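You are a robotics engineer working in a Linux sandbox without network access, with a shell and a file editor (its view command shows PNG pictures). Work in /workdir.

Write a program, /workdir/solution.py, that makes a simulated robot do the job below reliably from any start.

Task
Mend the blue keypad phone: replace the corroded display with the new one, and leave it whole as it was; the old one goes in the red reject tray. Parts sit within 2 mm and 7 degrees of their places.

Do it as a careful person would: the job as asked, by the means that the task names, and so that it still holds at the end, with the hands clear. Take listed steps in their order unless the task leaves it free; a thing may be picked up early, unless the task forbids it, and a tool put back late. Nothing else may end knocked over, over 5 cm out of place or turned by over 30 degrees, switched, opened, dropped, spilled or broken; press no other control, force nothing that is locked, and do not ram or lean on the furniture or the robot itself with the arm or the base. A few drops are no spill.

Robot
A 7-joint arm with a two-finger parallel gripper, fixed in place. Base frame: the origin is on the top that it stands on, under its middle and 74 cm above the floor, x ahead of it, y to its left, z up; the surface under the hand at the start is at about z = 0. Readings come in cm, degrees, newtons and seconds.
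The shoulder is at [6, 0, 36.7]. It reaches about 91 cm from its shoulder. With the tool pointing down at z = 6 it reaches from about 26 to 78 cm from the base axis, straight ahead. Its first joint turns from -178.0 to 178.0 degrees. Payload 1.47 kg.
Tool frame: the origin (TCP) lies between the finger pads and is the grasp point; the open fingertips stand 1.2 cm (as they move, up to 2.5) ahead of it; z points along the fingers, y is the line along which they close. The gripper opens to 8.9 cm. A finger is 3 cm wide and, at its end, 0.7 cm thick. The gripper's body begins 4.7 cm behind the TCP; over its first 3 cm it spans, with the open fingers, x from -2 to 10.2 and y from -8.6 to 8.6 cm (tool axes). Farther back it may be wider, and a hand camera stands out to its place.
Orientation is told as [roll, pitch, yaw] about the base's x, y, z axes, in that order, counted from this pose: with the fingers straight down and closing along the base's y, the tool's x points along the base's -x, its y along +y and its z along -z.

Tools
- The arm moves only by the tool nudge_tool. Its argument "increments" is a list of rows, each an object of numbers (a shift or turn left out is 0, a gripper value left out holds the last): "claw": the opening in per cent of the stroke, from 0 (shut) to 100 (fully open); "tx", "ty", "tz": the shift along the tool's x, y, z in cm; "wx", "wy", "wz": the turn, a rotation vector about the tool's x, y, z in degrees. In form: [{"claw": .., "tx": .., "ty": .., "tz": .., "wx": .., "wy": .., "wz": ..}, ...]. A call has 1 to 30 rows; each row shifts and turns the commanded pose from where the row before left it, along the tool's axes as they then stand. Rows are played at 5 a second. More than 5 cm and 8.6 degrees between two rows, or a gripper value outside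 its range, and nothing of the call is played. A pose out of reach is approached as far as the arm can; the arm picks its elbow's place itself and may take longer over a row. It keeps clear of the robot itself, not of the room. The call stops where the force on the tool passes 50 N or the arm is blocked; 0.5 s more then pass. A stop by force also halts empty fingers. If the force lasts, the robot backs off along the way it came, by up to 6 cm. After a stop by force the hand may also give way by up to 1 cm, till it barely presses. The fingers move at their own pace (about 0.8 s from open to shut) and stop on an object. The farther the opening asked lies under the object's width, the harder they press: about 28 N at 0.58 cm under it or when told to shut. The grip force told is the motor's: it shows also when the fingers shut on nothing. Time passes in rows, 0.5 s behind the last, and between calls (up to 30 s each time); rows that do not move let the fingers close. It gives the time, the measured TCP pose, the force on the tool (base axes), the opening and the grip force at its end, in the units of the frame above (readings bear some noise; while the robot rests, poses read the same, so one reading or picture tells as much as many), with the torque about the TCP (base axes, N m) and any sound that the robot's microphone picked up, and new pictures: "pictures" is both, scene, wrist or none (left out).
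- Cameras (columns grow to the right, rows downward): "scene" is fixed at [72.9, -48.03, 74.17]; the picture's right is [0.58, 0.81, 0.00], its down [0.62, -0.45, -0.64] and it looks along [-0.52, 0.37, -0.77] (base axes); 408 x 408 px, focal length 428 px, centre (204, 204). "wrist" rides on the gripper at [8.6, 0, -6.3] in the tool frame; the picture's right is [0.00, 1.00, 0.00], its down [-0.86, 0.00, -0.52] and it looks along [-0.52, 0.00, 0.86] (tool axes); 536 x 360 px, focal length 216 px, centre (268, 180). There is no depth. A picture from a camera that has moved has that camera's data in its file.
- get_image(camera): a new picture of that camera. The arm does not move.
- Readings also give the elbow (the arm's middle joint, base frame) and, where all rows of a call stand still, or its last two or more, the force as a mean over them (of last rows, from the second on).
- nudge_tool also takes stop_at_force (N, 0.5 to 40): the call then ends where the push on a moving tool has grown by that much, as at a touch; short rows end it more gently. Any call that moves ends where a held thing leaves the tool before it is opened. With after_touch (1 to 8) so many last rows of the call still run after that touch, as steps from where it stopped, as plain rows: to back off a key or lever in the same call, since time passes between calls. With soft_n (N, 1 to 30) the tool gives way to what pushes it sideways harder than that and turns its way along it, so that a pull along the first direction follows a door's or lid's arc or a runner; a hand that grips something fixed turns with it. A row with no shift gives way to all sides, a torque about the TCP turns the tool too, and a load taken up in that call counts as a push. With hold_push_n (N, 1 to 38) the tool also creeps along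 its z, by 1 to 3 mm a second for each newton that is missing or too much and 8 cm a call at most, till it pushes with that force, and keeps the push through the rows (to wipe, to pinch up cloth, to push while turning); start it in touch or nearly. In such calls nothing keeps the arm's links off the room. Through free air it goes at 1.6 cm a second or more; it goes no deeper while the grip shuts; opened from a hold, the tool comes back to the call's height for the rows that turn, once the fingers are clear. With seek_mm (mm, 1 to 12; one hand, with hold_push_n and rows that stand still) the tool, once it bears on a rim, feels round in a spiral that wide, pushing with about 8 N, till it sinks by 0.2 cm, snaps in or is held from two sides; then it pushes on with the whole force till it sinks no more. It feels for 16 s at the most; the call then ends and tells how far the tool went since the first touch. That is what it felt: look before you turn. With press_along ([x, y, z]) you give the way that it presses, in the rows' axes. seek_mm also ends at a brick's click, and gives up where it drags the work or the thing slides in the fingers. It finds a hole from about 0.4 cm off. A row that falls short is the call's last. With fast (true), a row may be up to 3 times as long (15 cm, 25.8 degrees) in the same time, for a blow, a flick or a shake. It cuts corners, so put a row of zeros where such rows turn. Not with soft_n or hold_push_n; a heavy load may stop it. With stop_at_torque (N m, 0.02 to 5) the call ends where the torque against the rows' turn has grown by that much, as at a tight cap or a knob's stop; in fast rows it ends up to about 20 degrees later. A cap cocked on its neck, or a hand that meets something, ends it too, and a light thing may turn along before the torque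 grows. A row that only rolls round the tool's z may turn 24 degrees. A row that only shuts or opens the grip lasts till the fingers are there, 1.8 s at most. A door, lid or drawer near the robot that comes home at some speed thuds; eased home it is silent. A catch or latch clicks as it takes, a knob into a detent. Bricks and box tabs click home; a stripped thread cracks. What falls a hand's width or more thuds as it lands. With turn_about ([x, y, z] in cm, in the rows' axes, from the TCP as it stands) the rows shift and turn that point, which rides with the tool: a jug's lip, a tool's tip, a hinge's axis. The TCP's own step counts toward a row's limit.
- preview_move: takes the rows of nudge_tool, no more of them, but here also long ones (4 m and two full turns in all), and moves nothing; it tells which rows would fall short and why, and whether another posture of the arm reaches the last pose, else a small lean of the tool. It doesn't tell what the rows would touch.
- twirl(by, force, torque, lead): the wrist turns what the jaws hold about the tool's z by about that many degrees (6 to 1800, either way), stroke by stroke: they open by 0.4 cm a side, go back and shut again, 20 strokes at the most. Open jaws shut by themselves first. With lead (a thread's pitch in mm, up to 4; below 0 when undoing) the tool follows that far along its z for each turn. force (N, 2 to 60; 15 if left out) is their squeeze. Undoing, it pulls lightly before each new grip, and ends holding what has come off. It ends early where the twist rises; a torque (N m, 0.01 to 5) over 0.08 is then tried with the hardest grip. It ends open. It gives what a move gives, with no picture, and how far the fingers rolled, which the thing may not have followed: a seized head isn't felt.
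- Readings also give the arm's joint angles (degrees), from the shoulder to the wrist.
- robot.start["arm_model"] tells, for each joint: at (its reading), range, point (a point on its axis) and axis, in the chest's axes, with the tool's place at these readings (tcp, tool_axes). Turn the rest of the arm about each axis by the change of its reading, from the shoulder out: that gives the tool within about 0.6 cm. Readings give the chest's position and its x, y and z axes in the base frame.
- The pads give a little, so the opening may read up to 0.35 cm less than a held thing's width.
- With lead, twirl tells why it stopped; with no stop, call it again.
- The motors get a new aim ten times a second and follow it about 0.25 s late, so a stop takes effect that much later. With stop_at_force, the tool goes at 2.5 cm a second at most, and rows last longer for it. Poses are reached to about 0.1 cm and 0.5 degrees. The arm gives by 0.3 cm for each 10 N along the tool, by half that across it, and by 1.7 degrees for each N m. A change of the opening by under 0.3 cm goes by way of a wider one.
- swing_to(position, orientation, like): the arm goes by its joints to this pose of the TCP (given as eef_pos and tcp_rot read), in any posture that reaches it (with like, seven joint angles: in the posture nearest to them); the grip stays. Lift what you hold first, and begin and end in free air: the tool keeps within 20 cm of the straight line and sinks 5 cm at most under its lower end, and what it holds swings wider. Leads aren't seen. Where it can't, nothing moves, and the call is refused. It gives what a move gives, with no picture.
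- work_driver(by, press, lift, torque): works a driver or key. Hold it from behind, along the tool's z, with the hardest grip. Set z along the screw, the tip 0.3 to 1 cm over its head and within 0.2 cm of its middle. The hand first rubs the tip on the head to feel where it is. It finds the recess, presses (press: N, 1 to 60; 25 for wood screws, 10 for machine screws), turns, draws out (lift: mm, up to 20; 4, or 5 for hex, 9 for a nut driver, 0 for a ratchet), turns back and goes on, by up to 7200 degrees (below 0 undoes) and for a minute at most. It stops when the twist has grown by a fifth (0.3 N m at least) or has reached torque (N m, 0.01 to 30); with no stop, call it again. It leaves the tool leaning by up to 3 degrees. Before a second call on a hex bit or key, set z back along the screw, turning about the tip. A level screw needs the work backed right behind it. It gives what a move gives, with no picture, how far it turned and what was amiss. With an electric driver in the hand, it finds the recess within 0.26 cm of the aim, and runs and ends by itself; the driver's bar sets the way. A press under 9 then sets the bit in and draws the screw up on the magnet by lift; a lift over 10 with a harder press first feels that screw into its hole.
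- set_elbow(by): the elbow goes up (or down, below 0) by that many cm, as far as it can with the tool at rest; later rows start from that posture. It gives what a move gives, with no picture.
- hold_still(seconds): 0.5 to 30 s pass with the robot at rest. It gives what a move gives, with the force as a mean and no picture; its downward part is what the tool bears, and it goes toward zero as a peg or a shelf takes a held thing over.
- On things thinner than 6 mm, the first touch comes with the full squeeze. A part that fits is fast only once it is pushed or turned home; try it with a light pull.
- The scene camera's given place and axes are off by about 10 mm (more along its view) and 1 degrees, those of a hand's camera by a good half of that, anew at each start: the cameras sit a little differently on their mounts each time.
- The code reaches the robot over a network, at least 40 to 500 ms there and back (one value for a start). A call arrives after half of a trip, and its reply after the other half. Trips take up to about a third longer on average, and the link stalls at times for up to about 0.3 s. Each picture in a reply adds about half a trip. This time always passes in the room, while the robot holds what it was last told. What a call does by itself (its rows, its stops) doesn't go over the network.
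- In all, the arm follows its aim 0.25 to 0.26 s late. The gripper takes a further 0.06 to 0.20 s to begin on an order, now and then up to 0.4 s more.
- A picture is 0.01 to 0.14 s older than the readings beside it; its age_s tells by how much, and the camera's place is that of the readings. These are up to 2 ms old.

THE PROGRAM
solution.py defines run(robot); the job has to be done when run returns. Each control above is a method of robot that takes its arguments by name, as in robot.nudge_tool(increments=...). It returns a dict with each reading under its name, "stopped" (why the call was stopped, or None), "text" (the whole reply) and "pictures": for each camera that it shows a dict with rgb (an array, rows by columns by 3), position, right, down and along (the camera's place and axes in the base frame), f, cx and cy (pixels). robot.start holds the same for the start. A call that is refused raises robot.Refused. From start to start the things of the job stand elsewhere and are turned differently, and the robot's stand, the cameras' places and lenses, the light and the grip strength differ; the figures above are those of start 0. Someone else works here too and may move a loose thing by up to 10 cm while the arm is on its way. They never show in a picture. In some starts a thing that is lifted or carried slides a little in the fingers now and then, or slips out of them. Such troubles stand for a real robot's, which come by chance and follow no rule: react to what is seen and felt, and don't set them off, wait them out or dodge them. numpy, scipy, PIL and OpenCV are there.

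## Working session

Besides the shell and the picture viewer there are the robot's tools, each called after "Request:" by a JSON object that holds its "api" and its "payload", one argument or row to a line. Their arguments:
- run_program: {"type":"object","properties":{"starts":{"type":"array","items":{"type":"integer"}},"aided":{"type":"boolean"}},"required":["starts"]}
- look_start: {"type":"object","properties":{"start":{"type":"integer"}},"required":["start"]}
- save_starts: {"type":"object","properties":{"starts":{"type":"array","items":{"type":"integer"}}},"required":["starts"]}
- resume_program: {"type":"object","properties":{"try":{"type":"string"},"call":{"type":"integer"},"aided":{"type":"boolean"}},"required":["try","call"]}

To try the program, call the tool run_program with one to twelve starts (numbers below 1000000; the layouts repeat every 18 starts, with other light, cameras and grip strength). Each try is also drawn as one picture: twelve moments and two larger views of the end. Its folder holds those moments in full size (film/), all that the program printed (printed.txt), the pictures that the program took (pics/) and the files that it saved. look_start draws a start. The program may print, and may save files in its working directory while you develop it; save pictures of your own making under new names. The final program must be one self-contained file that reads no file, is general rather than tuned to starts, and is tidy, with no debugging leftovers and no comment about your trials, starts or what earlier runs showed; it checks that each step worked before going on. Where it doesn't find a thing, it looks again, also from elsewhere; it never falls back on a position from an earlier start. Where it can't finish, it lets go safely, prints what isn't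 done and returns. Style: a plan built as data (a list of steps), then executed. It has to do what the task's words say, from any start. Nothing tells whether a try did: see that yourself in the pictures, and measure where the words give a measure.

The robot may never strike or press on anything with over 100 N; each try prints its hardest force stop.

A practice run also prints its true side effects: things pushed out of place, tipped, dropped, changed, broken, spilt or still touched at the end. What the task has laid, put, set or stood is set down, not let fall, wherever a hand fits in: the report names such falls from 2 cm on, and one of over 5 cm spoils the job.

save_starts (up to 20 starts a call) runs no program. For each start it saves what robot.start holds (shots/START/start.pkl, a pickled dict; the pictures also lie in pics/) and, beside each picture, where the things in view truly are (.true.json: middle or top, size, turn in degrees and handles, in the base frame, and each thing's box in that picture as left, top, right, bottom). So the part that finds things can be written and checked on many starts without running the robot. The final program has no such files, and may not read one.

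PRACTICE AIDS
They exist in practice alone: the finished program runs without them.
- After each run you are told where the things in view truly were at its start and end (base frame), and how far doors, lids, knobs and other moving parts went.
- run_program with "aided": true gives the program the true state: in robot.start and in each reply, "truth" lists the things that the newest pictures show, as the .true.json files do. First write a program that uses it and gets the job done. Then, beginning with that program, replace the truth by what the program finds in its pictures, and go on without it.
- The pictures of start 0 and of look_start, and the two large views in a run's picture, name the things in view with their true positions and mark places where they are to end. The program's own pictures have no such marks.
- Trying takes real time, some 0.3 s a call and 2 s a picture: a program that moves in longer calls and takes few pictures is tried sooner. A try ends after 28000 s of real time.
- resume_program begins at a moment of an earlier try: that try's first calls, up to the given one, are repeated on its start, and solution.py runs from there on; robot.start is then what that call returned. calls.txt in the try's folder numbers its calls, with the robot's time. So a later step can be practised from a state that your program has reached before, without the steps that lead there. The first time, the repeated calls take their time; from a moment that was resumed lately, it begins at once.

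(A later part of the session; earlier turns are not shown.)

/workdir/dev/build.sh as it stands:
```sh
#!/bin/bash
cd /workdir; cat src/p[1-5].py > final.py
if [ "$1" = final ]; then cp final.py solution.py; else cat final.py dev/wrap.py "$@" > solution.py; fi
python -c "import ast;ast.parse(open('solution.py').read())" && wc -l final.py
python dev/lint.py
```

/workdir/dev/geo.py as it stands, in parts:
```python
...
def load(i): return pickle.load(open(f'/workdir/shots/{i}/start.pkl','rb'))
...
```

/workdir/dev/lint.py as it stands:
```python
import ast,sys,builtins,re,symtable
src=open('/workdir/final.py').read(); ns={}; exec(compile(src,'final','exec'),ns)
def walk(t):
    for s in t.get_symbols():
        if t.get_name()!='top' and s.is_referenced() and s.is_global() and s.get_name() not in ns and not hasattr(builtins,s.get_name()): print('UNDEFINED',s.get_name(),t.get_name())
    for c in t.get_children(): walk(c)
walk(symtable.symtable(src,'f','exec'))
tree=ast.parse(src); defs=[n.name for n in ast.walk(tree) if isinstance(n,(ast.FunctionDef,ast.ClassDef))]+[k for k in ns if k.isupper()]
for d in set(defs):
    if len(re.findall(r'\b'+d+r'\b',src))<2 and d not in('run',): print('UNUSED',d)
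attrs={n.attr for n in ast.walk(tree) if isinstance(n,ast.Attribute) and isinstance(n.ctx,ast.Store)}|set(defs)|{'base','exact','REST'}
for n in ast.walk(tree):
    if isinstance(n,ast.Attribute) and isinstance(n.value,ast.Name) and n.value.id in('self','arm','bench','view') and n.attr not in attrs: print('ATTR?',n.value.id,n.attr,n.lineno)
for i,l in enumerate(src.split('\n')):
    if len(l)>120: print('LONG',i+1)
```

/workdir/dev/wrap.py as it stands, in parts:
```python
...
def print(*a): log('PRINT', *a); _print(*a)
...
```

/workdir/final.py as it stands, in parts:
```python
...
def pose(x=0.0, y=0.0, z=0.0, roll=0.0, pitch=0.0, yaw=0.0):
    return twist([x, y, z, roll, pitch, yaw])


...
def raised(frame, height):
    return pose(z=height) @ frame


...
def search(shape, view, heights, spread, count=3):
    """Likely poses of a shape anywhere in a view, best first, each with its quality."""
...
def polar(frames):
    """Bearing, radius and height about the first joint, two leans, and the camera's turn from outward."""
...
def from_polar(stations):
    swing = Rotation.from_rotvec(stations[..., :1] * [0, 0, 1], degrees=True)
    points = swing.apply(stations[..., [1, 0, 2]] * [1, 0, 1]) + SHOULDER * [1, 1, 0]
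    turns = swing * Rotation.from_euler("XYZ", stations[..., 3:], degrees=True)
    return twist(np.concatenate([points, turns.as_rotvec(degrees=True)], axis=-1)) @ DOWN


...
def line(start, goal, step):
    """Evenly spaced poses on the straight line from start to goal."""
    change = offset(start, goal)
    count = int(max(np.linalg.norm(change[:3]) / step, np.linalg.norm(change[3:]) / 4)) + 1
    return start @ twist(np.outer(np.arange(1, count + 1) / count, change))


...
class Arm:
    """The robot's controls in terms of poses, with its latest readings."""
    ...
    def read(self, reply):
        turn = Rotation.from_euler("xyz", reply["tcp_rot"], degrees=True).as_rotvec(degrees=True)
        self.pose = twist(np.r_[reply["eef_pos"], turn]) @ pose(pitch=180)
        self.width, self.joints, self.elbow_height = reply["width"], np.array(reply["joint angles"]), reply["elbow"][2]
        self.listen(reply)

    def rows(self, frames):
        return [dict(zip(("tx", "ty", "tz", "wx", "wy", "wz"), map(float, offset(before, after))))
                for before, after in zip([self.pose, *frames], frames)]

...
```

View /workdir/runs/065_start171/film.png

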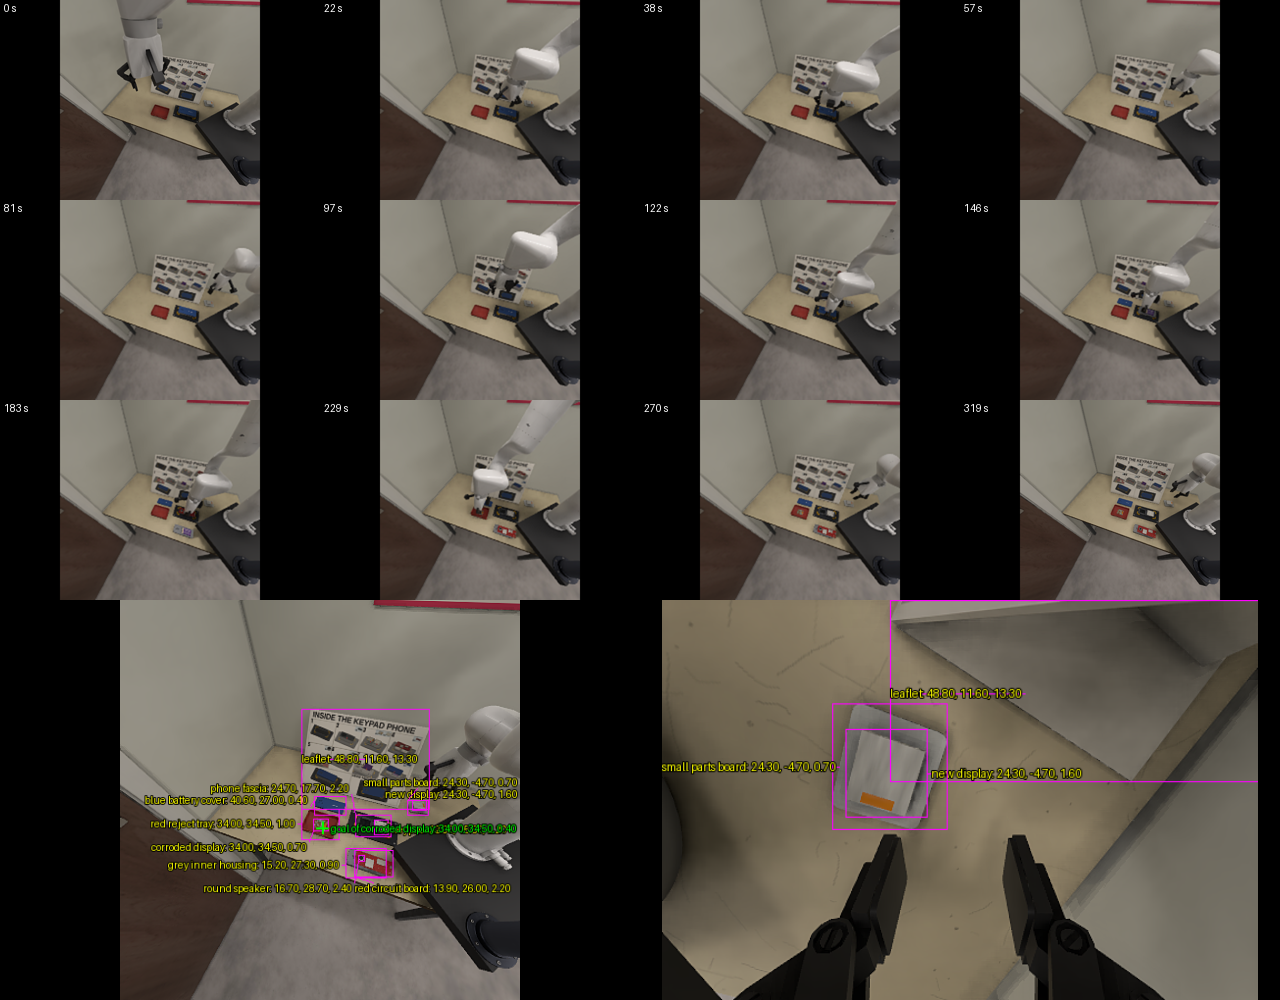

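View /workdir/runs/065_start172/film.png

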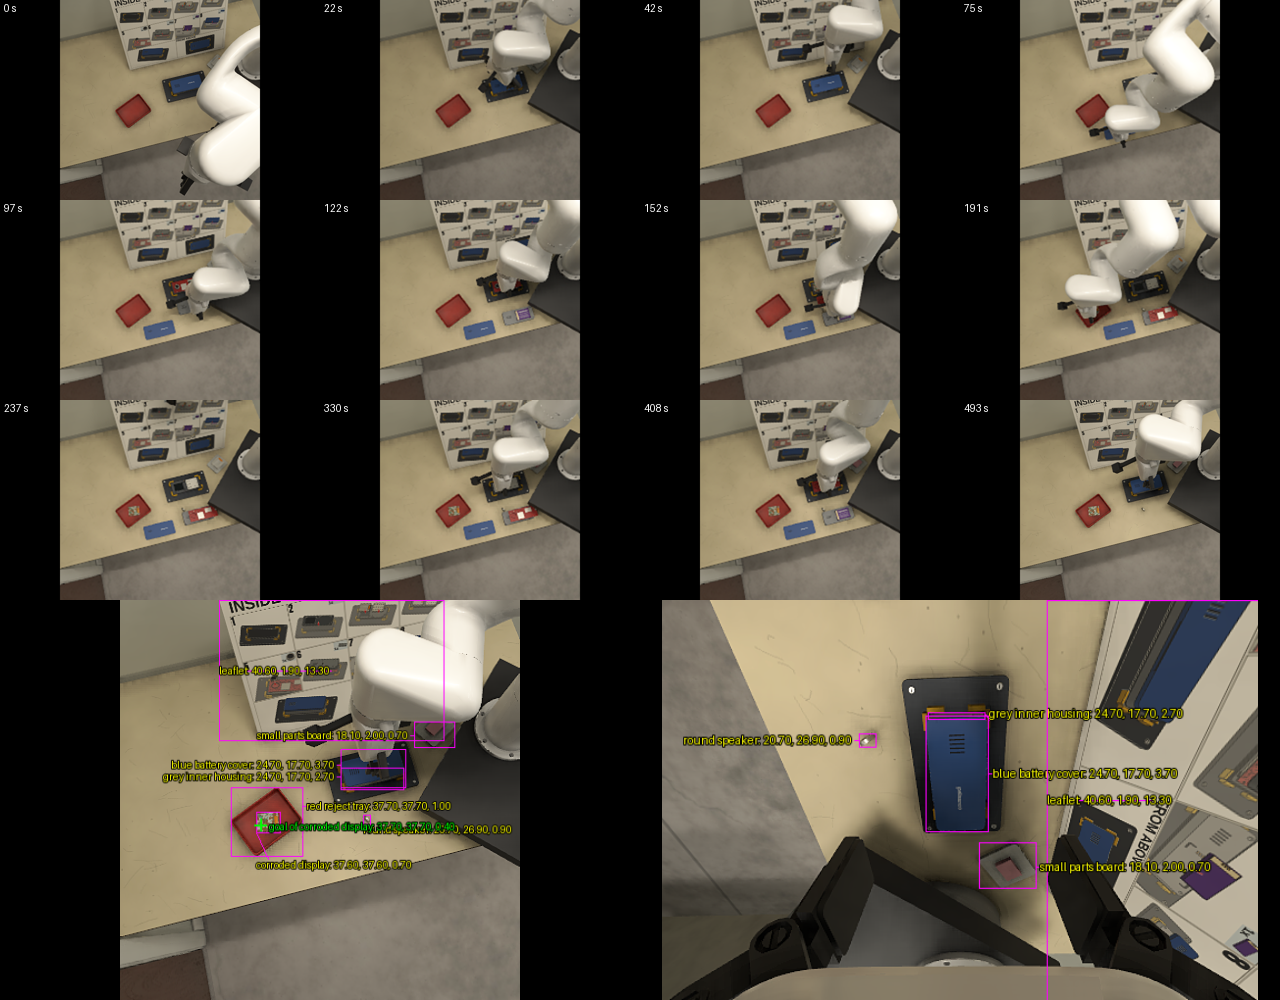

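```bash
cd /workdir; ls runs/065_start172 runs/065_start172/pics | tr '\n' ' ' | cut -c1-1800; awk '{printf "%s:%s ", $1, $4}' runs/065_start171/calls.txt | cut -c1500-4500
```

```text
runs/065_start172: calls.txt film film.png pics printed.txt solution.py  runs/065_start172/pics: 000_scene.json 000_scene.png 000_wrist.json 000_wrist.png 011_wrist.json 011_wrist.png 014_wrist.json 014_wrist.png 021_wrist.json 021_wrist.png 028_wrist.json 028_wrist.png 035_wrist.json 035_wrist.png 036_scene.json 036_scene.png 041_wrist.json 041_wrist.png 051_wrist.json 051_wrist.png 052_scene.json 052_scene.png 058_wrist.json 058_wrist.png 063_wrist.json 063_wrist.png 071_wrist.json 071_wrist.png 075_wrist.json 075_wrist.png 088_wrist.json 088_wrist.png 095_wrist.json 095_wrist.png 103_wrist.json 103_wrist.png 116_wrist.json 116_wrist.png 123_wrist.json 123_wrist.png 131_wrist.json 131_wrist.png 143_wrist.json 143_wrist.png 150_wrist.json 150_wrist.png 167_wrist.json 167_wrist.png 181_wrist.json 181_wrist.png 195_wrist.json 195_wrist.png 200_wrist.json 200_wrist.png 209_wrist.json 209_wrist.png 213_wrist.json 213_wrist.png 231_wrist.json 231_wrist.png 258_wrist.json 258_wrist.png 267_wrist.json 267_wrist.png 287_wrist.json 287_wrist.png 307_wrist.json 307_wrist.png 319_wrist.json 319_wrist.png 332_wrist.json 332_wrist.png 342_wrist.json 342_wrist.png 345_wrist.json 345_wrist.png 351_wrist.json 351_wrist.png 363_wrist.json 363_wrist.png 368_wrist.json 368_wrist.png 377_wrist.json 377_wrist.png 389_wrist.json 389_wrist.png 401_wrist.json 401_wrist.png 407_wrist.json 407_wrist.png 414_wrist.json 414_wrist.png 426_wrist.json 426_wrist.png 428_wrist.json 428_wrist.png 434_wrist.json 434_wrist.png 445_wrist.json 445_wrist.png 457_wrist.json 457_wrist.png 460_wrist.json 460_wrist.png 466_wrist.json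 466_wrist.png 479_wrist.json 479_wrist.png 490_wrist.json 490_wrist.png 492_wrist.json 492_wrist.png 
w_move 108:preview_move 109:nudge_tool 110:nudge_tool 111:nudge_tool 112:get_image 113:nudge_tool 114:nudge_tool 115:nudge_tool 116:get_image 117:nudge_tool 118:nudge_tool 119:nudge_tool 120:preview_move 121:nudge_tool 122:nudge_tool 123:nudge_tool 124:nudge_tool 125:nudge_tool 126:nudge_tool 127:get_image 128:nudge_tool 129:preview_move 130:preview_move 131:nudge_tool 132:nudge_tool 133:get_image 134:nudge_tool 135:nudge_tool 136:get_image 137:nudge_tool 138:nudge_tool 139:nudge_tool 140:preview_move 141:nudge_tool 142:nudge_tool 143:nudge_tool 144:nudge_tool 145:nudge_tool 146:get_image 147:nudge_tool 148:preview_move 149:preview_move 150:nudge_tool 151:nudge_tool 152:get_image 153:nudge_tool 154:nudge_tool 155:nudge_tool 156:nudge_tool 157:nudge_tool 158:nudge_tool 159:get_image 160:nudge_tool 161:nudge_tool 162:nudge_tool 163:preview_move 164:nudge_tool 165:nudge_tool 166:get_image 167:nudge_tool 168:nudge_tool 169:nudge_tool 170:get_image 171:preview_move 172:preview_move 173:nudge_tool 174:nudge_tool 175:nudge_tool 176:set_elbow 177:nudge_tool 178:nudge_tool 179:nudge_tool 180:nudge_tool 181:set_elbow 182:nudge_tool 183:nudge_tool 184:nudge_tool 185:nudge_tool 186:nudge_tool 187:nudge_tool 188:nudge_tool 189:nudge_tool 190:nudge_tool 191:get_image 192:nudge_tool 193:nudge_tool 194:set_elbow 195:preview_move 196:nudge_tool 197:nudge_tool 198:nudge_tool 199:set_elbow 200:preview_move 201:nudge_tool 202:nudge_tool 203:set_elbow 204:preview_move 205:nudge_tool 206:nudge_tool 207:set_elbow 208:preview_move 209:nudge_tool 210:nudge_tool 211:set_elbow 212:preview_move 213:nudge_tool 214:nudge_tool 215:set_elbow 216:preview_move 217:nudge_tool 218:nudge_tool 219:set_elbow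 220:preview_move 221:nudge_tool 222:nudge_tool 223:set_elbow 224:preview_move 225:nudge_tool 226:nudge_tool 227:set_elbow 228:preview_move 229:nudge_tool 230:nudge_tool 231:set_elbow 232:preview_move 233:nudge_tool 234:nudge_tool 235:set_elbow 236:preview_move 237:nudge_tool 238:nudge_tool 239:set_elbow 240:preview_move 241:nudge_tool 242:nudge_tool 243:set_elbow 244:preview_move 245:nudge_tool 246:nudge_tool 247:set_elbow 248:preview_move 249:nudge_tool 250:nudge_tool 251:set_elbow 252:preview_move 253:nudge_tool 254:nudge_tool 
```

```bash
cd /workdir && cat > solution.py <<'EOF'
def run(robot):
    print(robot.start["text"][:900])
EOF
```

```text
(no output)
```

Request:
{"api": "resume_program", "payload": {
  "try": "065_start171",
  "call": 192,
  "aided": true
}}

```text
start 171: the program ran to its end; ended at 262 s after 0 calls; force stops 0; side effects: none; picture: runs/066_start171/film.png
truly, at the start (base frame, cm): new display middle [24.3, -4.7, 1.6], turned -125.0 degrees; phone fascia middle [24.7, 17.7, 2.2], turned -135.0 degrees; grey inner housing middle [24.7, 17.7, 2.7], turned -135.0 degrees; blue battery cover middle [24.7, 17.7, 3.7], turned -135.0 degrees; tray top [34.0, 34.5, 0.4], turned -135.0 degrees; red reject tray middle [34.0, 34.5, 1.0], turned -135.0 degrees; leaflet middle [48.8, 11.6, 13.3], turned -134.0 degrees
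truly, at the end (base frame, cm): keypad middle [22.9, 15.8, 2.2], turned -135.0 degrees; new display middle [24.3, -4.7, 1.6], turned -125.0 degrees; red circuit board middle [13.9, 26.0, 2.2], turned -136.0 degrees; round speaker middle [16.7, 28.7, 2.4], turned -136.0 degrees; phone fascia middle [24.7, 17.7, 2.2], turned -135.0 degrees; grey inner housing middle [15.2, 27.3, 0.9], turned -135.0 degrees; blue battery cover middle [40.6, 27.0, 0.4], turned -135.0 degrees; corroded display middle [34.0, 34.5, 0.7], turned -135.0 degrees; tray top [34.0, 34.5, 0.4], turned -135.0 degrees; small parts board middle [24.3, -4.7, 0.7], turned -125.0 degrees; leaflet middle [48.8, 11.6, 13.3], turned -134.0 degrees; red reject tray middle [34.0, 34.5, 1.0], turned -135.0 degrees
t: 262.1
eef_pos: [23.07, -6.51, 6.28]
tcp_rot: [-0.1, 34.8, -125.5]
contact_force: [-1.3, -0.4, 0.2]
wrist_torque: [-0.01, -0.01, -0.02]
width: 4.81
finger_force: 0.0
joint angles: [-87.2, 10.2, 39.1, 171.4, 73.2, 28.8, -175.6]
elbow: [9.72, -9.14, 64.97]
out of reach, approached as far as the arm can: row 1 (row 1: the arm would meet the robot's body; short by 0.4 cm and 0.0 degrees)
joints allow a turn about the tool's z of: [190.0, 0.0]
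chest position: [0.01, -0.02, 36.69]
chest axes: [[1.0, 0.0, 0.0], [0.0, 1.0, 0.0], [0.0, 0.0, 1.0]]
```

```bash
cd /workdir && dev/build.sh final; cat -n src/p2.py
```

```text
1716 final.py
     1	
     2	
     3	# ---------------------------------------------------------------- seeing
     4	
     5	# Ranges of log(red / green), log(blue / green) and log brightness, counted from the table top's,
     6	# then the width of the fade beyond them and the weight of that colour as evidence.
     7	PALETTE = {
     8	    "table": ((-0.03, 0.05), (-0.07, 0.04), (-0.9, 0.3), 0.04, 1.0),
     9	    "paper": ((-0.09, 0.0), (0.06, 0.19), (-0.45, 0.7), 0.04, 1.0),
    10	    "light": ((-0.1, 0.0), (0.06, 0.22), (-0.8, 0.7), 0.06, 1.0),
    11	    "grey": ((-0.12, -0.03), (0.12, 0.26), (-0.95, 0.1), 0.06, 1.0),
    12	    "dark": ((-0.18, 0.0), (0.12, 0.4), (-3.0, -0.85), 0.1, 1.0),
    13	    "blue": ((-0.6, -0.26), (0.45, 0.9), (-1.7, 0.1), 0.12, 1.5),
    14	    "purple": ((0.03, 0.5), (0.3, 1.0), (-1.7, 0.1), 0.1, 2.0),
    15	    "red": ((0.4, 1.5), (-0.15, 0.25), (-1.9, 0.1), 0.15, 1.5),
    16	    "orange": ((0.27, 0.6), (-1.4, -0.15), (-1.2, 0.3), 0.1, 3.0),
    17	    "rust": ((0.14, 0.4), (-0.35, -0.05), (-1.5, -0.4), 0.06, 1.0),
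    18	    "verdigris": ((-0.55, -0.18), (-0.08, 0.16), (-1.4, -0.1), 0.06, 1.0),
    19	}
    20	TABLE_TONE = np.array([0.08, -0.2, 5.15])
    21	FAINT_EDGE = 0.035
    22	REACH = 85
    23	
    24	
    25	def tones(rgb):
    26	    logs = np.log(rgb + 8.0)
    27	    return np.dstack([logs[..., 0] - logs[..., 1], logs[..., 2] - logs[..., 1], logs.mean(axis=2)])
    28	
    29	
    30	def sample(image, pixels, method=cv2.INTER_LINEAR):
    31	    """Values of an image at a 2-D array of pixel places; zero outside it."""
    32	    return cv2.remap(image, (pixels - 0.5).astype(np.float32), None, method)
    33	
    34	
    35	class Camera:
    36	    """What has been learnt about a camera: the error of its given pose and the table's tone in it."""
    37	
    38	    def __init__(self):
    39	        self.error = np.eye(4)
    40	        self.table = TABLE_TONE.copy()
    41	
    42	
    43	class View:
    44	    """One picture, with the maps that poses are judged by.  Its leeway, from 0 to 1, allows for shade and sheen."""
    45	
    46	    def __init__(self, picture, camera, leeway=0.0):
    47	        self.camera, self.leeway = camera, leeway
    48	        self.given = np.eye(4)
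    49	        self.given[:3, :3] = Rotation.from_matrix(
    50	            np.array([picture[axis] for axis in ("right", "down", "along")]).T).as_matrix()
    51	        self.given[:3, 3] = picture["position"]
    52	        self.focal, self.centre = picture["f"], np.array([picture["cx"], picture["cy"]])
    53	        self.rgb = cv2.GaussianBlur(np.asarray(picture["rgb"], np.float32), (0, 0), 0.6)
    54	        self.tones = tones(self.rgb)
    55	        self.open = np.ones(self.rgb.shape[:2], np.float32)
    56	        self.maps = {}
    57	
    58	    @property
    59	    def frame(self):
    60	        return self.given @ self.camera.error
    61	
    62	    def project(self, points, frame=np.eye(4), eye=None):
    63	        seen = place(inverse(self.frame if eye is None else eye) @ frame, points)
    64	        return np.where(seen[..., 2:] > 0.5,
    65	                        self.centre + self.focal * seen[..., :2] / np.maximum(seen[..., 2:], 0.5), -99.0)
    66	
    67	    def lift(self, pixels, height):
    68	        """Points at the given heights that show at these pixels; nan where there are none."""
    69	        rays = np.c_[(pixels - self.centre) / self.focal, np.ones(len(pixels))] @ self.frame[:3, :3].T
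    70	        reach = (height - self.frame[2, 3]) / np.where(rays[:, 2] < -0.05, rays[:, 2], np.nan)
    71	        return self.frame[:3, 3] + rays * reach[:, None]
    72	
    73	    def hide(self, corners, margin):
    74	        """Leave out the part of the picture that a convex body covers."""
    75	        seen = place(inverse(self.frame), corners)
    76	        ahead, behind = seen[seen[:, 2] > 0.5, None], seen[seen[:, 2] <= 0.5]
    77	        if not len(ahead):
    78	            return
    79	        cuts = ahead + (behind - ahead) * ((0.5 - ahead[..., 2]) / (behind - ahead)[..., 2])[..., None]
    80	        seen = np.concatenate([ahead[:, 0], cuts.reshape(-1, 3)])
    81	        hull = cv2.convexHull(np.round(self.centre + self.focal * seen[:, :2] / seen[:, 2:]).astype(np.int32))
    82	        cv2.fillConvexPoly(self.open, hull, 0)
    83	        cv2.polylines(self.open, [hull], True, 0, 2 * margin + 1)
    84	        self.maps.clear()
    85	
    86	    def learn_table(self, phone):
    87	        """Take the table's tone from a ring around the phone's fixture."""
    88	        ring = np.array([(x, y, 0) for x, y, _, _ in rim(PLATE._replace(x=(-12, 12), y=(-8, 8)), 0.5)])
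    89	        pixels = self.project(ring, phone)
    90	        found = sample(self.tones, pixels[None])[0]
    91	        found = found[self.shows(pixels) & (np.abs(found - TABLE_TONE) < [0.2, 0.25, 1.0]).all(axis=1)]
    92	        if len(found) > 20:
    93	            self.camera.table = np.median(found, axis=0)
    94	            self.maps.clear()
    95	
    96	    def shows(self, pixels):
    97	        return sample(self.open, pixels[None])[0] > 0.99
    98	
    99	    def reference(self):
   100	        """Tone of the table top in this picture, whose exposure may differ from the last one's."""
   101	        if "reference" not in self.maps:
   102	            alike = np.abs(self.tones[..., :2] - self.camera.table[:2]).max(axis=2) < 0.04
   103	            level = np.percentile(self.tones[alike, 2], 65) if alike.mean() > 0.03 else self.camera.table[2]
   104	            self.maps["reference"] = np.r_[self.camera.table[:2], level].astype(np.float32)
   105	        return self.maps["reference"]
   106	
   107	    def share(self, colour):
   108	        """From 0 to 1, how well each pixel matches a colour."""
   109	        if colour == "stained":
   110	            stains = np.maximum(self.share("rust"), self.share("verdigris"))
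   111	            return cv2.dilate(cv2.blur(stains, (2, 2)), np.ones((7, 7)))
   112	        *ranges, fade, _ = PALETTE[colour]
   113	        low, high = np.array(ranges, np.float32).T + self.reference()
   114	        if colour != "table":
   115	            low[2], fade = low[2] - 0.8 * self.leeway, fade * (1 + self.leeway)
   116	        beyond = np.maximum(low - self.tones, self.tones - high) * np.float32([1, 1, 0.3])
   117	        return np.clip(1 - beyond.max(axis=2) / fade, 0, 1)
   118	
   119	    def evidence(self, colour, blur):
   120	        """From -1 to 1, how much each pixel speaks for a colour; 0 where the hand is in the way."""
   121	        if (colour, blur) not in self.maps:
   122	            self.maps[colour, blur] = cv2.GaussianBlur((2 * self.share(colour) - 1) * self.open, (0, 0), blur)
   123	        return self.maps[colour, blur]
   124	
   125	    def contrast(self, blur):
   126	        """Products of the picture's gradients (xx, xy, yy), which give the contrast across any line."""
   127	        if blur not in self.maps:
   128	            smooth = cv2.GaussianBlur(self.rgb, (0, 0), blur) * (1 + blur) / np.exp(self.reference()[2]) / 2
   129	            down, right = np.gradient(smooth, axis=(0, 1))
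   130	            products = np.dstack([(a * b).mean(axis=2) for a, b in ((right, right), (right, down), (down, down))])
   131	            self.maps[blur] = np.where(self.open[..., None] > 0, products,
   132	                                       np.float32([1, 0, 1]) * FAINT_EDGE ** 2).astype(np.float32)
   133	        return self.maps[blur]
   134	
   135	
   136	def visible_edges(shape, frame, view):
   137	    """Indices of the edge points that a view shows, with their pixels and the edges' normals there."""
   138	    pixels = view.project(shape.edges, frame)
   139	    run = view.project(shape.edges + 0.05 * shape.along, frame) - pixels
   140	    normals = run[:, ::-1] * [1, -1] / np.maximum(np.linalg.norm(run, axis=1, keepdims=True), 1e-9)
   141	    other_end = view.project(shape.edges + shape.wall[:, None] * shape.frame[:3, 2], frame)
   142	    wall_pixels = np.abs(((other_end - pixels) * normals).sum(axis=1))
   143	    facing = ((place(inverse(frame), view.frame[None, :3, 3]) - shape.edges) * shape.outward).sum(axis=1) > 0
   144	    seen = (shape.wall <= 0) | (facing & (wall_pixels > 3.5))
   145	    index = np.flatnonzero(seen & view.shows(pixels + 3 * normals) & view.shows(pixels - 3 * normals))
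   146	    return index, pixels[index], normals[index]
   147	
   148	
   149	def colour_score(shape, frames, view, blur):
   150	    pixels = view.project(shape.spots, frames)
   151	    total, weights = 0.0, 0.0
   152	    for colour in np.unique(shape.colours):
   153	        chosen = shape.colours == colour
   154	        weight = PALETTE[colour][-1] if colour in PALETTE else 1.0
   155	        total = total + weight * sample(view.evidence(colour, blur), pixels[:, chosen]).sum(axis=1)
   156	        weights += weight * chosen.sum()
   157	    return total / weights
   158	
   159	
   160	def edge_score(shape, frames, view, blur):
   161	    """Mean contrast, from 0 to 1, across the edges; the first frame decides which of them show."""
   162	    index, _, normals = visible_edges(shape, frames[0], view)
   163	    if len(index) < 8:
   164	        return np.zeros(len(frames))
   165	    products = sample(view.contrast(blur), view.project(shape.edges[index], frames))
   166	    mix = np.c_[normals[:, 0] ** 2, 2 * normals[:, 0] * normals[:, 1], normals[:, 1] ** 2]
   167	    strength = np.sqrt(np.maximum((products * mix).sum(axis=2), 0))
   168	    return (strength / (strength + FAINT_EDGE)).mean(axis=1)
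   169	
   170	
   171	def match(shape, frames, views, blur):
   172	    """How well a shape in each of these poses explains the views: about 1 if it is there, 0 if not."""
   173	    return np.mean([0.5 * colour_score(shape, frames, view, blur) + edge_score(shape, frames, view, blur)
   174	                    for view in views], axis=0)
   175	
   176	
   177	def climb(shape, start, views, spread, rounds=8, count=250):
   178	    """Random search around a pose, narrowing round by round."""
   179	    best, cover = np.zeros(6), np.diag(np.square(spread))
   180	    for blur in np.geomspace(3.0, 0.8, 3).repeat(rounds // 3 + 1)[-rounds:]:
   181	        trials = RANDOM.multivariate_normal(best, cover, count)
   182	        trials[0] = best
   183	        scores = match(shape, start @ twist(trials), views, blur) - 0.002 * np.square(trials / spread).sum(axis=1)
   184	        elite = trials[np.argsort(-scores)[:count // 12]]
   185	        best = elite[:count // 25].mean(axis=0)
   186	        cover = 0.8 * (elite - best).T @ (elite - best) / len(elite) + 0.15 * cover
   187	    return start @ twist(best)
   188	
   189	
   190	def measure_edges(shape, frame, view, reach):
   191	    """Edge points of the shape, with the places and normals of the picture's edges next to them."""
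   192	    index, pixels, normals = visible_edges(shape, frame, view)
   193	    keep = shape.sharp[index]
   194	    index, pixels, normals = index[keep], pixels[keep], normals[keep]
   195	    if not len(index):
   196	        return index, pixels, normals
   197	    steps = np.arange(-reach - 1, reach + 1.01, 0.25)
   198	    lines = pixels[:, None] + steps[:, None] * normals[:, None]
   199	    sideways = (normals[:, ::-1] * [1, -1])[:, None]
   200	    profile = np.mean([sample(view.rgb, lines + s * sideways, cv2.INTER_CUBIC) for s in (-1.5, 0, 1.5)], axis=0)
   201	    slope = np.linalg.norm(profile[:, 4:] - profile[:, :-4], axis=2) / np.exp(view.reference()[2])
   202	    before, middle, after, steps = slope[:, :-2], slope[:, 1:-1], slope[:, 2:], steps[3:-3]
   203	    merit = np.where((middle >= before) & (middle > after), middle * np.exp(-np.square(steps / reach)), 0)
   204	    row, peak = np.arange(len(index)), merit.argmax(axis=1)
   205	    bend = np.minimum((before - 2 * middle + after)[row, peak], -1e-9)
   206	    shift = steps[peak] + 0.125 * np.clip((before - after)[row, peak] / bend, -1, 1)
   207	    keep = merit[row, peak] > FAINT_EDGE
   208	    return index[keep], (pixels + shift[:, None] * normals)[keep], normals[keep]
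   209	
   210	
   211	def edge_errors(shape, frame, view, measured, eye=None):
   212	    index, pixels, normals = measured
   213	    return ((view.project(shape.edges[index], frame, eye) - pixels) * normals).sum(axis=1)
   214	
   215	
   216	def polish(shape, frame, views, prior, spread):
   217	    """Least-squares fit of the edges, held to a prior pose as firmly as its spread says."""
   218	    for reach in (2.5, 2.0, 1.5):
   219	        measured = [measure_edges(shape, frame, view, reach) for view in views]
   220	
   221	        def errors(step):
   222	            trial = frame @ twist(step)
   223	            misses = np.concatenate([edge_errors(shape, trial, *pair) for pair in zip(views, measured)])
   224	            return np.r_[misses / np.sqrt(np.hypot(misses, 0.5) / 0.5), offset(prior, trial) / spread]
   225	
   226	        frame = frame @ twist(least_squares(errors, np.zeros(6), x_scale=[1, 1, 1, 10, 10, 10], max_nfev=8).x)
   227	    return frame
   228	
   229	
   230	def quality(shape, frame, views):
   231	    return match(shape, frame[None], views, 0.8)[0]
   232	
   233	
   234	def track(shape, start, views, spread):
   235	    """Pose of a shape that should be near the given one, and how well it matches there."""
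   236	    frame = polish(shape, climb(shape, start, views, np.array(spread)), views, start, np.array(spread))
   237	    return frame, quality(shape, frame, views)
   238	
   239	
   240	def best_fit(fits):
   241	    return max(fits, key=lambda fit: fit[1])
   242	
   243	
   244	def guesses(shape, view, heights, count=4000):
   245	    """Level poses, turned at random, that put the shape's telling colour where the view has it."""
   246	    _, blobs = cv2.connectedComponents((view.evidence(shape.clue, 0.8) > 0.2).astype(np.uint8))
   247	    rows, columns = np.nonzero(blobs)
   248	    if not len(rows):
   249	        return np.zeros((0, 4, 4))
   250	    odds = np.bincount(blobs.ravel())[blobs[rows, columns]] ** -0.5
   251	    chosen = RANDOM.choice(len(rows), count, p=odds / odds.sum())
   252	    frames = twist(np.outer(RANDOM.uniform(-180, 180, count), [0, 0, 0, 0, 0, 1]))
   253	    arms = np.einsum("kij,kj->ki", frames[:, :3, :3], RANDOM.choice(shape.spots[shape.colours == shape.clue], count))
   254	    levels = RANDOM.choice(heights, count) + arms[:, 2]
   255	    frames[:, :3, 3] = view.lift(np.c_[columns[chosen], rows[chosen]] + 0.5, levels) - arms
   256	    return frames[np.hypot(frames[:, 0, 3], frames[:, 1, 3]) < REACH]
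   257	
   258	
   259	def search(shape, view, heights, spread, count=3):
   260	    """Likely poses of a shape anywhere in a view, best first, each with its quality."""
   261	    trials, found = guesses(shape, view, heights), []
   262	    if not len(trials):
   263	        return found
   264	    trials = trials[np.argsort(-colour_score(shape, trials, view, 2.0))[:150]].repeat(12, axis=0)
   265	    trials = trials @ twist(RANDOM.normal(size=(len(trials), 6)) * spread)
   266	    trials = trials[np.argsort(-colour_score(shape, trials, view, 1.5))]
   267	    while len(trials) and len(found) < count:
   268	        first = trials[0]
   269	        found.append(track(shape, first, [view], spread))
   270	        near = np.linalg.norm(trials[:, :2, 3] - first[:2, 3], axis=1) < np.ptp(shape.spots[:, 1])
   271	        trials = trials[~near | (trials[:, :3, 0] @ first[:3, 0] < 0.7)]
   272	    return sorted(found, key=lambda result: -result[1])
   273	
   274	
   275	def calibrate(views, phone):
   276	    """Fit the camera's error and the phone's pose to views from several sides; gives the pose."""
   277	    camera, slack = views[0].camera, np.array([0.6, 0.6, 0.6, 0.8, 0.8, 0.8])
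   278	    frames = [track(PHONE, phone, [view], (0.8, 0.8, 0.5, 1, 1, 2))[0] for view in views]
   279	    for _ in range(3):
   280	        measured = [measure_edges(PHONE, frame, view, 1.5) for frame, view in zip(frames, views)]
   281	
   282	        def errors(step):
   283	            error, trial = camera.error @ twist(step[:6]), phone @ pose(step[6], step[7], yaw=step[8])
   284	            misses = [edge_errors(PHONE, trial, view, edges, view.given @ error)
   285	                      for view, edges in zip(views, measured)]
   286	            return np.concatenate([*misses, 0.3 * offset(np.eye(4), error) / slack])
   287	
   288	        step = least_squares(errors, np.zeros(9), loss="soft_l1", f_scale=0.4).x
   289	        camera.error, phone = camera.error @ twist(step[:6]), phone @ pose(step[6], step[7], yaw=step[8])
   290	        frames = [phone] * len(views)
   291	    return phone
```

```bash
cd /workdir && cat final.py > solution.py && cat >> solution.py <<'EOF'
def run(robot):
    print(robot.start["text"][:900])
    arm = Arm(robot)
    np.set_printoptions(precision=1, suppress=True)
    print(polar(arm.pose))
    def pv(name, frames):
        r = robot.preview_move(increments=arm.rows(frames)); print(name, r.get('would fall short', 'OK')[:150])
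    p = arm.pose
    for d in (0.5, 1, 2, 4): pv('back %s' % d, [p @ pose(z=-d * k) for k in (1, 2, 3)])
    for d in (0.5, 2, 4): pv('up %s' % d, [raised(p, d * k) for k in (1, 2, 3)])
    for d in (-4, 4): pv('yaw %s' % d, [p @ pose(yaw=d * k) for k in (1, 2, 3)])
    for d in (2,): pv('out %s' % d, [from_polar(polar(p) + [0, d * k, 0, 0, 0, 0]) for k in (1, 2, 3)])
EOF
```

```text
(no output)
```

Request:
{"api": "resume_program", "payload": {
  "try": "065_start171",
  "call": 201,
  "aided": true
}}

```text
start 171: the program ran to its end; ended at 274 s after 10 calls; force stops 0; side effects: none; picture: runs/067_start171/film.png
truly, at the start (base frame, cm): new display middle [24.3, -4.7, 1.6], turned -125.0 degrees; phone fascia middle [24.7, 17.7, 2.2], turned -135.0 degrees; grey inner housing middle [24.7, 17.7, 2.7], turned -135.0 degrees; blue battery cover middle [24.7, 17.7, 3.7], turned -135.0 degrees; tray top [34.0, 34.5, 0.4], turned -135.0 degrees; red reject tray middle [34.0, 34.5, 1.0], turned -135.0 degrees; leaflet middle [48.8, 11.6, 13.3], turned -134.0 degrees
truly, at the end (base frame, cm): keypad middle [22.9, 15.8, 2.2], turned -135.0 degrees; new display middle [24.3, -4.7, 1.6], turned -125.0 degrees; red circuit board middle [13.9, 26.0, 2.2], turned -136.0 degrees; round speaker middle [16.7, 28.7, 2.4], turned -136.0 degrees; phone fascia middle [24.7, 17.7, 2.2], turned -135.0 degrees; grey inner housing middle [15.2, 27.3, 0.9], turned -135.0 degrees; blue battery cover middle [40.6, 27.0, 0.4], turned -135.0 degrees; corroded display middle [34.0, 34.5, 0.7], turned -135.0 degrees; tray top [34.0, 34.5, 0.4], turned -135.0 degrees; small parts board middle [24.3, -4.7, 0.7], turned -125.0 degrees; leaflet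 middle [48.8, 11.6, 13.3], turned -134.0 degrees; red reject tray middle [34.0, 34.5, 1.0], turned -135.0 degrees
t: 271.2
eef_pos: [26.1, -8.39, 7.7]
tcp_rot: [6.0, 21.2, -110.7]
contact_force: [-0.9, -0.6, 0.1]
wrist_torque: [0.02, 0.02, 0.0]
width: 4.81
finger_force: 0.0
joint angles: [-76.3, 0.9, 47.4, 170.8, 76.3, 21.7, -171.9]
elbow: [10.62, -3.14, 66.07]
joints allow a turn about the tool's z of: [340.0, 0.0]
chest position: [0.01, -0.02, 36.69]
chest axes: [[1.0, 0.0, 0.0], [0.0, 1.0, 0.0], [0.0, 0.0, 1.0]]
stops so far: 2
stopped in row 2: the arm was blocked (arm near the robot's body); the commanded pose is now the measured one
[-22.7  21.8   7.7  21.4  -5.3  91.8]
back 0.5 OK
back 1 OK
back 2 OK
back 4 OK
up 0.5 OK
up 2 OK
up 4 OK
yaw -4 row 2, 3 (row 2: joint 7 at its end (1 is at the shoulder); short by 0.0 cm and 4.0 degrees; another posture of the arm reaches the last pose)
yaw 4 OK
out 2 OK
```

```bash
cd /workdir && dev/build.sh final
```

```text
1716 final.py
```

```bash
cd /workdir && cat final.py > solution.py && cat >> solution.py <<'EOF'
def run(robot):
    arm = Arm(robot)
    np.set_printoptions(precision=1, suppress=True)
    def go(name, frames):
        r = robot.nudge_tool(increments=arm.rows(frames)); arm.read(r)
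        print(name, (r['stopped'] or '')[:70], [l[:120] for l in r['text'].split('\n') if l.startswith('out of')], polar(arm.pose), arm.joints.round())
    p = arm.pose; s = polar(p)
    for name, d in (('up', [0, 0, 2, 0, 0, 0]), ('yaw-', [0, 0, 0, 0, 0, -7]), ('yaw+', [0, 0, 0, 0, 0, 7]), ('unlean', [0, 0, 0, -6, 1.5, 0]), ('out', [0, 1.5, 0, 0, 0, 0])):
        go(name, [from_polar(s + np.multiply(d, k)) for k in (1, 2, 3)])
        go('  back', line(arm.pose, p, 1.0))
    s = polar(arm.pose)
    go('out', [from_polar(s + np.multiply([0, 1.5, 0, 0, 0, 0], k)) for k in (1, 2, 3)])
    s = polar(arm.pose)
    go('up', [from_polar(s + np.multiply([0, 0.3, 3, 0, 0, 0], k)) for k in range(1, 8)])
EOF
```

```text
(no output)
```

Request:
{"api": "resume_program", "payload": {
  "try": "065_start171",
  "call": 201,
  "aided": true
}}

```text
start 171: the program ran to its end; ended at 294 s after 12 calls; force stops 0; side effects: none; picture: runs/068_start171/film.png
truly, at the start (base frame, cm): new display middle [24.3, -4.7, 1.6], turned -125.0 degrees; phone fascia middle [24.7, 17.7, 2.2], turned -135.0 degrees; grey inner housing middle [24.7, 17.7, 2.7], turned -135.0 degrees; blue battery cover middle [24.7, 17.7, 3.7], turned -135.0 degrees; tray top [34.0, 34.5, 0.4], turned -135.0 degrees; red reject tray middle [34.0, 34.5, 1.0], turned -135.0 degrees; leaflet middle [48.8, 11.6, 13.3], turned -134.0 degrees
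truly, at the end (base frame, cm): keypad middle [22.9, 15.8, 2.2], turned -135.0 degrees; new display middle [24.3, -4.7, 1.6], turned -125.0 degrees; red circuit board middle [13.9, 26.0, 2.2], turned -136.0 degrees; round speaker middle [16.7, 28.7, 2.4], turned -136.0 degrees; phone fascia middle [24.7, 17.7, 2.2], turned -135.0 degrees; grey inner housing middle [15.2, 27.3, 0.9], turned -135.0 degrees; blue battery cover middle [40.6, 27.0, 0.4], turned -135.0 degrees; corroded display middle [34.0, 34.5, 0.7], turned -135.0 degrees; tray top [34.0, 34.5, 0.4], turned -135.0 degrees; small parts board middle [24.3, -4.7, 0.7], turned -125.0 degrees; leaflet middle [48.8, 11.6, 13.3], turned -134.0 degrees
up  [] [-22.3  21.7  13.8  21.4  -5.4  91.5] [ -60.  -26.   29.  176.   58.   42. -151.]
  back  [] [-22.6  21.7   7.6  21.5  -5.2  91.8] [ -55.    1.   26.  171.   77.   22. -173.]
yaw-  [] [-23.   22.    7.7  21.5  -5.   71.2] [ -55.    1.   26.  170.   76.   22. -151.]
  back  [] [-22.6  21.8   7.7  21.5  -5.6  91.7] [ -54.    1.   25.  171.   77.   22. -172.]
yaw+  [] [-22.7  21.8   7.7  21.1  -5.2 112.9] [  55.  -16.  -90.  174.   51.    8. -175.]
  back  [] [-22.7  21.7   7.7  21.3  -5.3  91.8] [  56.  -15.  -90.  174.   55.    8. -158.]
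unlean  [] [-22.8  21.7   7.7   3.2  -1.   92. ] [  69.    5.  -76.  173.   66.    9. -141.]
  back  [] [-22.6  21.8   7.7  21.8  -5.3  91.5] [  57.  -14.  -91.  173.   58.   10. -160.]
out  [] [-22.8  26.2   7.7  21.2  -4.8  92.4] [  78.  -15. -111.  167.   48.   10. -150.]
  back  [] [-22.6  21.9   7.7  21.6  -5.8  91.8] [  59.  -14.  -92.  173.   61.    9. -162.]
out  [] [-22.4  26.4   7.7  21.6  -5.7  91.7] [  77.  -16. -110.  167.   51.   10. -152.]
up  [] [-22.4  28.4  28.8  21.   -5.6  91.3] [  93.   50. -139.  154.   51.   83. -142.]
```

```bash
cd /workdir && dev/build.sh final; cat dev/kin.py | head -60
```

```text
1716 final.py
import numpy as np
from scipy.spatial.transform import Rotation as Rot
class Kin:
    def __init__(s,start):
        m=start['arm_model']; s.at=np.array(m['at']); s.lim=np.array(m['range'])
        s.pt=np.array(m['point'])+[0,0,36.7]; s.ax=np.array(m['axis']); s.ax/=np.linalg.norm(s.ax,axis=1)[:,None]
        s.tcp=np.array(m['tcp'])+[0,0,36.7]; s.Rt=np.array(m['tool_axes']).T
    def fk(s,q):
        R=np.eye(3);t=np.zeros(3);P=[];A=[]
        for i in range(7):
            P.append(R@s.pt[i]+t);A.append(R@s.ax[i])
            r=Rot.from_rotvec(s.ax[i]*np.radians(q[i]-s.at[i])).as_matrix()
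            t=t+R@(s.pt[i]-r@s.pt[i]);R=R@r
        return R@s.tcp+t,R@s.Rt,np.array(P),np.array(A)
```

```bash
cd /workdir && cat > dev/t49.py <<'EOF'
import glob,pickle,re,numpy as np,sys
for r in sorted(glob.glob('/workdir/runs/0[3-6]*_start*')):
    try: L=open(r+'/log.txt').read()
    except: continue
    drops=len(re.findall('DROPPED board',L))
    lines=L.splitlines(); cur=None; slips=0
    for l in lines:
        m=re.search(r'choose (.*?) (On|In|Aside|Here)',l)
        if m: cur=m.group(1)
        if 'left the tool' in l and cur=='circuit board': slips+=1
    if not drops+slips: continue
    out=None; W={}
    for p in sorted(glob.glob(r+'/*.pkl')):
        try: d=pickle.load(open(p,'rb'))
        except Exception as e: continue
        T={t['name']:t for t in d.get('truth') or []}
        if 'round speaker' in T and 'red circuit board' in T:
            s,b=T['round speaker'],T['red circuit board']
            dd=np.linalg.norm(np.subtract(s['centre'],b['centre']))
            if abs(dd-3.9)>0.35 or abs(s['tilt']-b['tilt'])>8:
                out=(p[-7:],round(dd,1),s['foot_top_z'],s['tilt'])
            else: out=None
    print(r[14:],'drops',drops,'slips',slips,'OUT' if out else '',out or '')
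EOF
python dev/t49.py
```

```text
040_start33 drops 0 slips 1  
050_start0 drops 5 slips 6 OUT ('708.pkl', np.float64(3.3), [0.0, 0.5], 0)
050_start11 drops 3 slips 0  
050_start16 drops 1 slips 0  
056_start150 drops 0 slips 1  
057_start0 drops 2 slips 0  
057_start1 drops 2 slips 1  
057_start11 drops 4 slips 1  
057_start12 drops 2 slips 0  
057_start2 drops 1 slips 0  
057_start3 drops 1 slips 0 OUT ('205.pkl', np.float64(5.4), [0.1, 1.0], 169)
057_start4 drops 1 slips 0 OUT ('237.pkl', np.float64(6.6), [-0.1, 0.8], 9)
057_start5 drops 1 slips 0 OUT ('223.pkl', np.float64(14.6), [-0.4, 2.1], 68)
057_start6 drops 1 slips 0  
057_start7 drops 1 slips 0  
057_start8 drops 2 slips 0 OUT ('251.pkl', np.float64(4.5), [0.0, 0.9], 11)
057_start9 drops 1 slips 0  
058_start1 drops 2 slips 0  
058_start11 drops 3 slips 1 OUT ('522.pkl', np.float64(6.8), [0.0, 0.5], 0)
058_start2 drops 4 slips 1  
058_start3 drops 1 slips 0 OUT ('250.pkl', np.float64(3.2), [0.0, 0.5], 0)
058_start4 drops 3 slips 3  
058_start6 drops 2 slips 0 OUT ('292.pkl', np.float64(4.3), [0.1, 1.0], 168)
058_start8 drops 1 slips 1  
058_start9 drops 2 slips 0  
059_start1 drops 1 slips 0  
059_start10 drops 1 slips 2  
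059_start13 drops 1 slips 0  
059_start16 drops 3 slips 0 OUT ('298.pkl', np.float64(6.0), [0.0, 0.5], 0)
059_start17 drops 3 slips 1  
059_start5 drops 3 slips 6 OUT ('479.pkl', np.float64(22.0), [0.0, 0.5], 0)
059_start7 drops 3 slips 0  
059_start9 drops 1 slips 0  
060_start1 drops 3 slips 0  
060_start10 drops 3 slips 1 OUT ('362.pkl', np.float64(4.1), [2.1, 3.0], 169)
060_start11 drops 3 slips 1 OUT ('295.pkl', np.float64(3.7), [2.1, 3.0], 11)
060_start14 drops 1 slips 1  
060_start3 drops 1 slips 0  
060_start6 drops 3 slips 0 OUT ('265.pkl', np.float64(6.5), [0.0, 0.5], 0)
060_start8 drops 3 slips 1  
060_start9 drops 2 slips 0  
064_start126 drops 0 slips 1  
064_start162 drops 0 slips 1  
```

```bash
cd /workdir && python - <<'EOF'
from PIL import Image
fs=['123','131','143','150','167','181']
im=Image.new('RGB',(536*3,720))
for i,f in enumerate(fs): im.paste(Image.open(f'runs/065_start172/pics/{f}_wrist.png'),(536*(i%3),360*(i//3)))
im.save('a.png')
EOF
```

```text
(no output)
```

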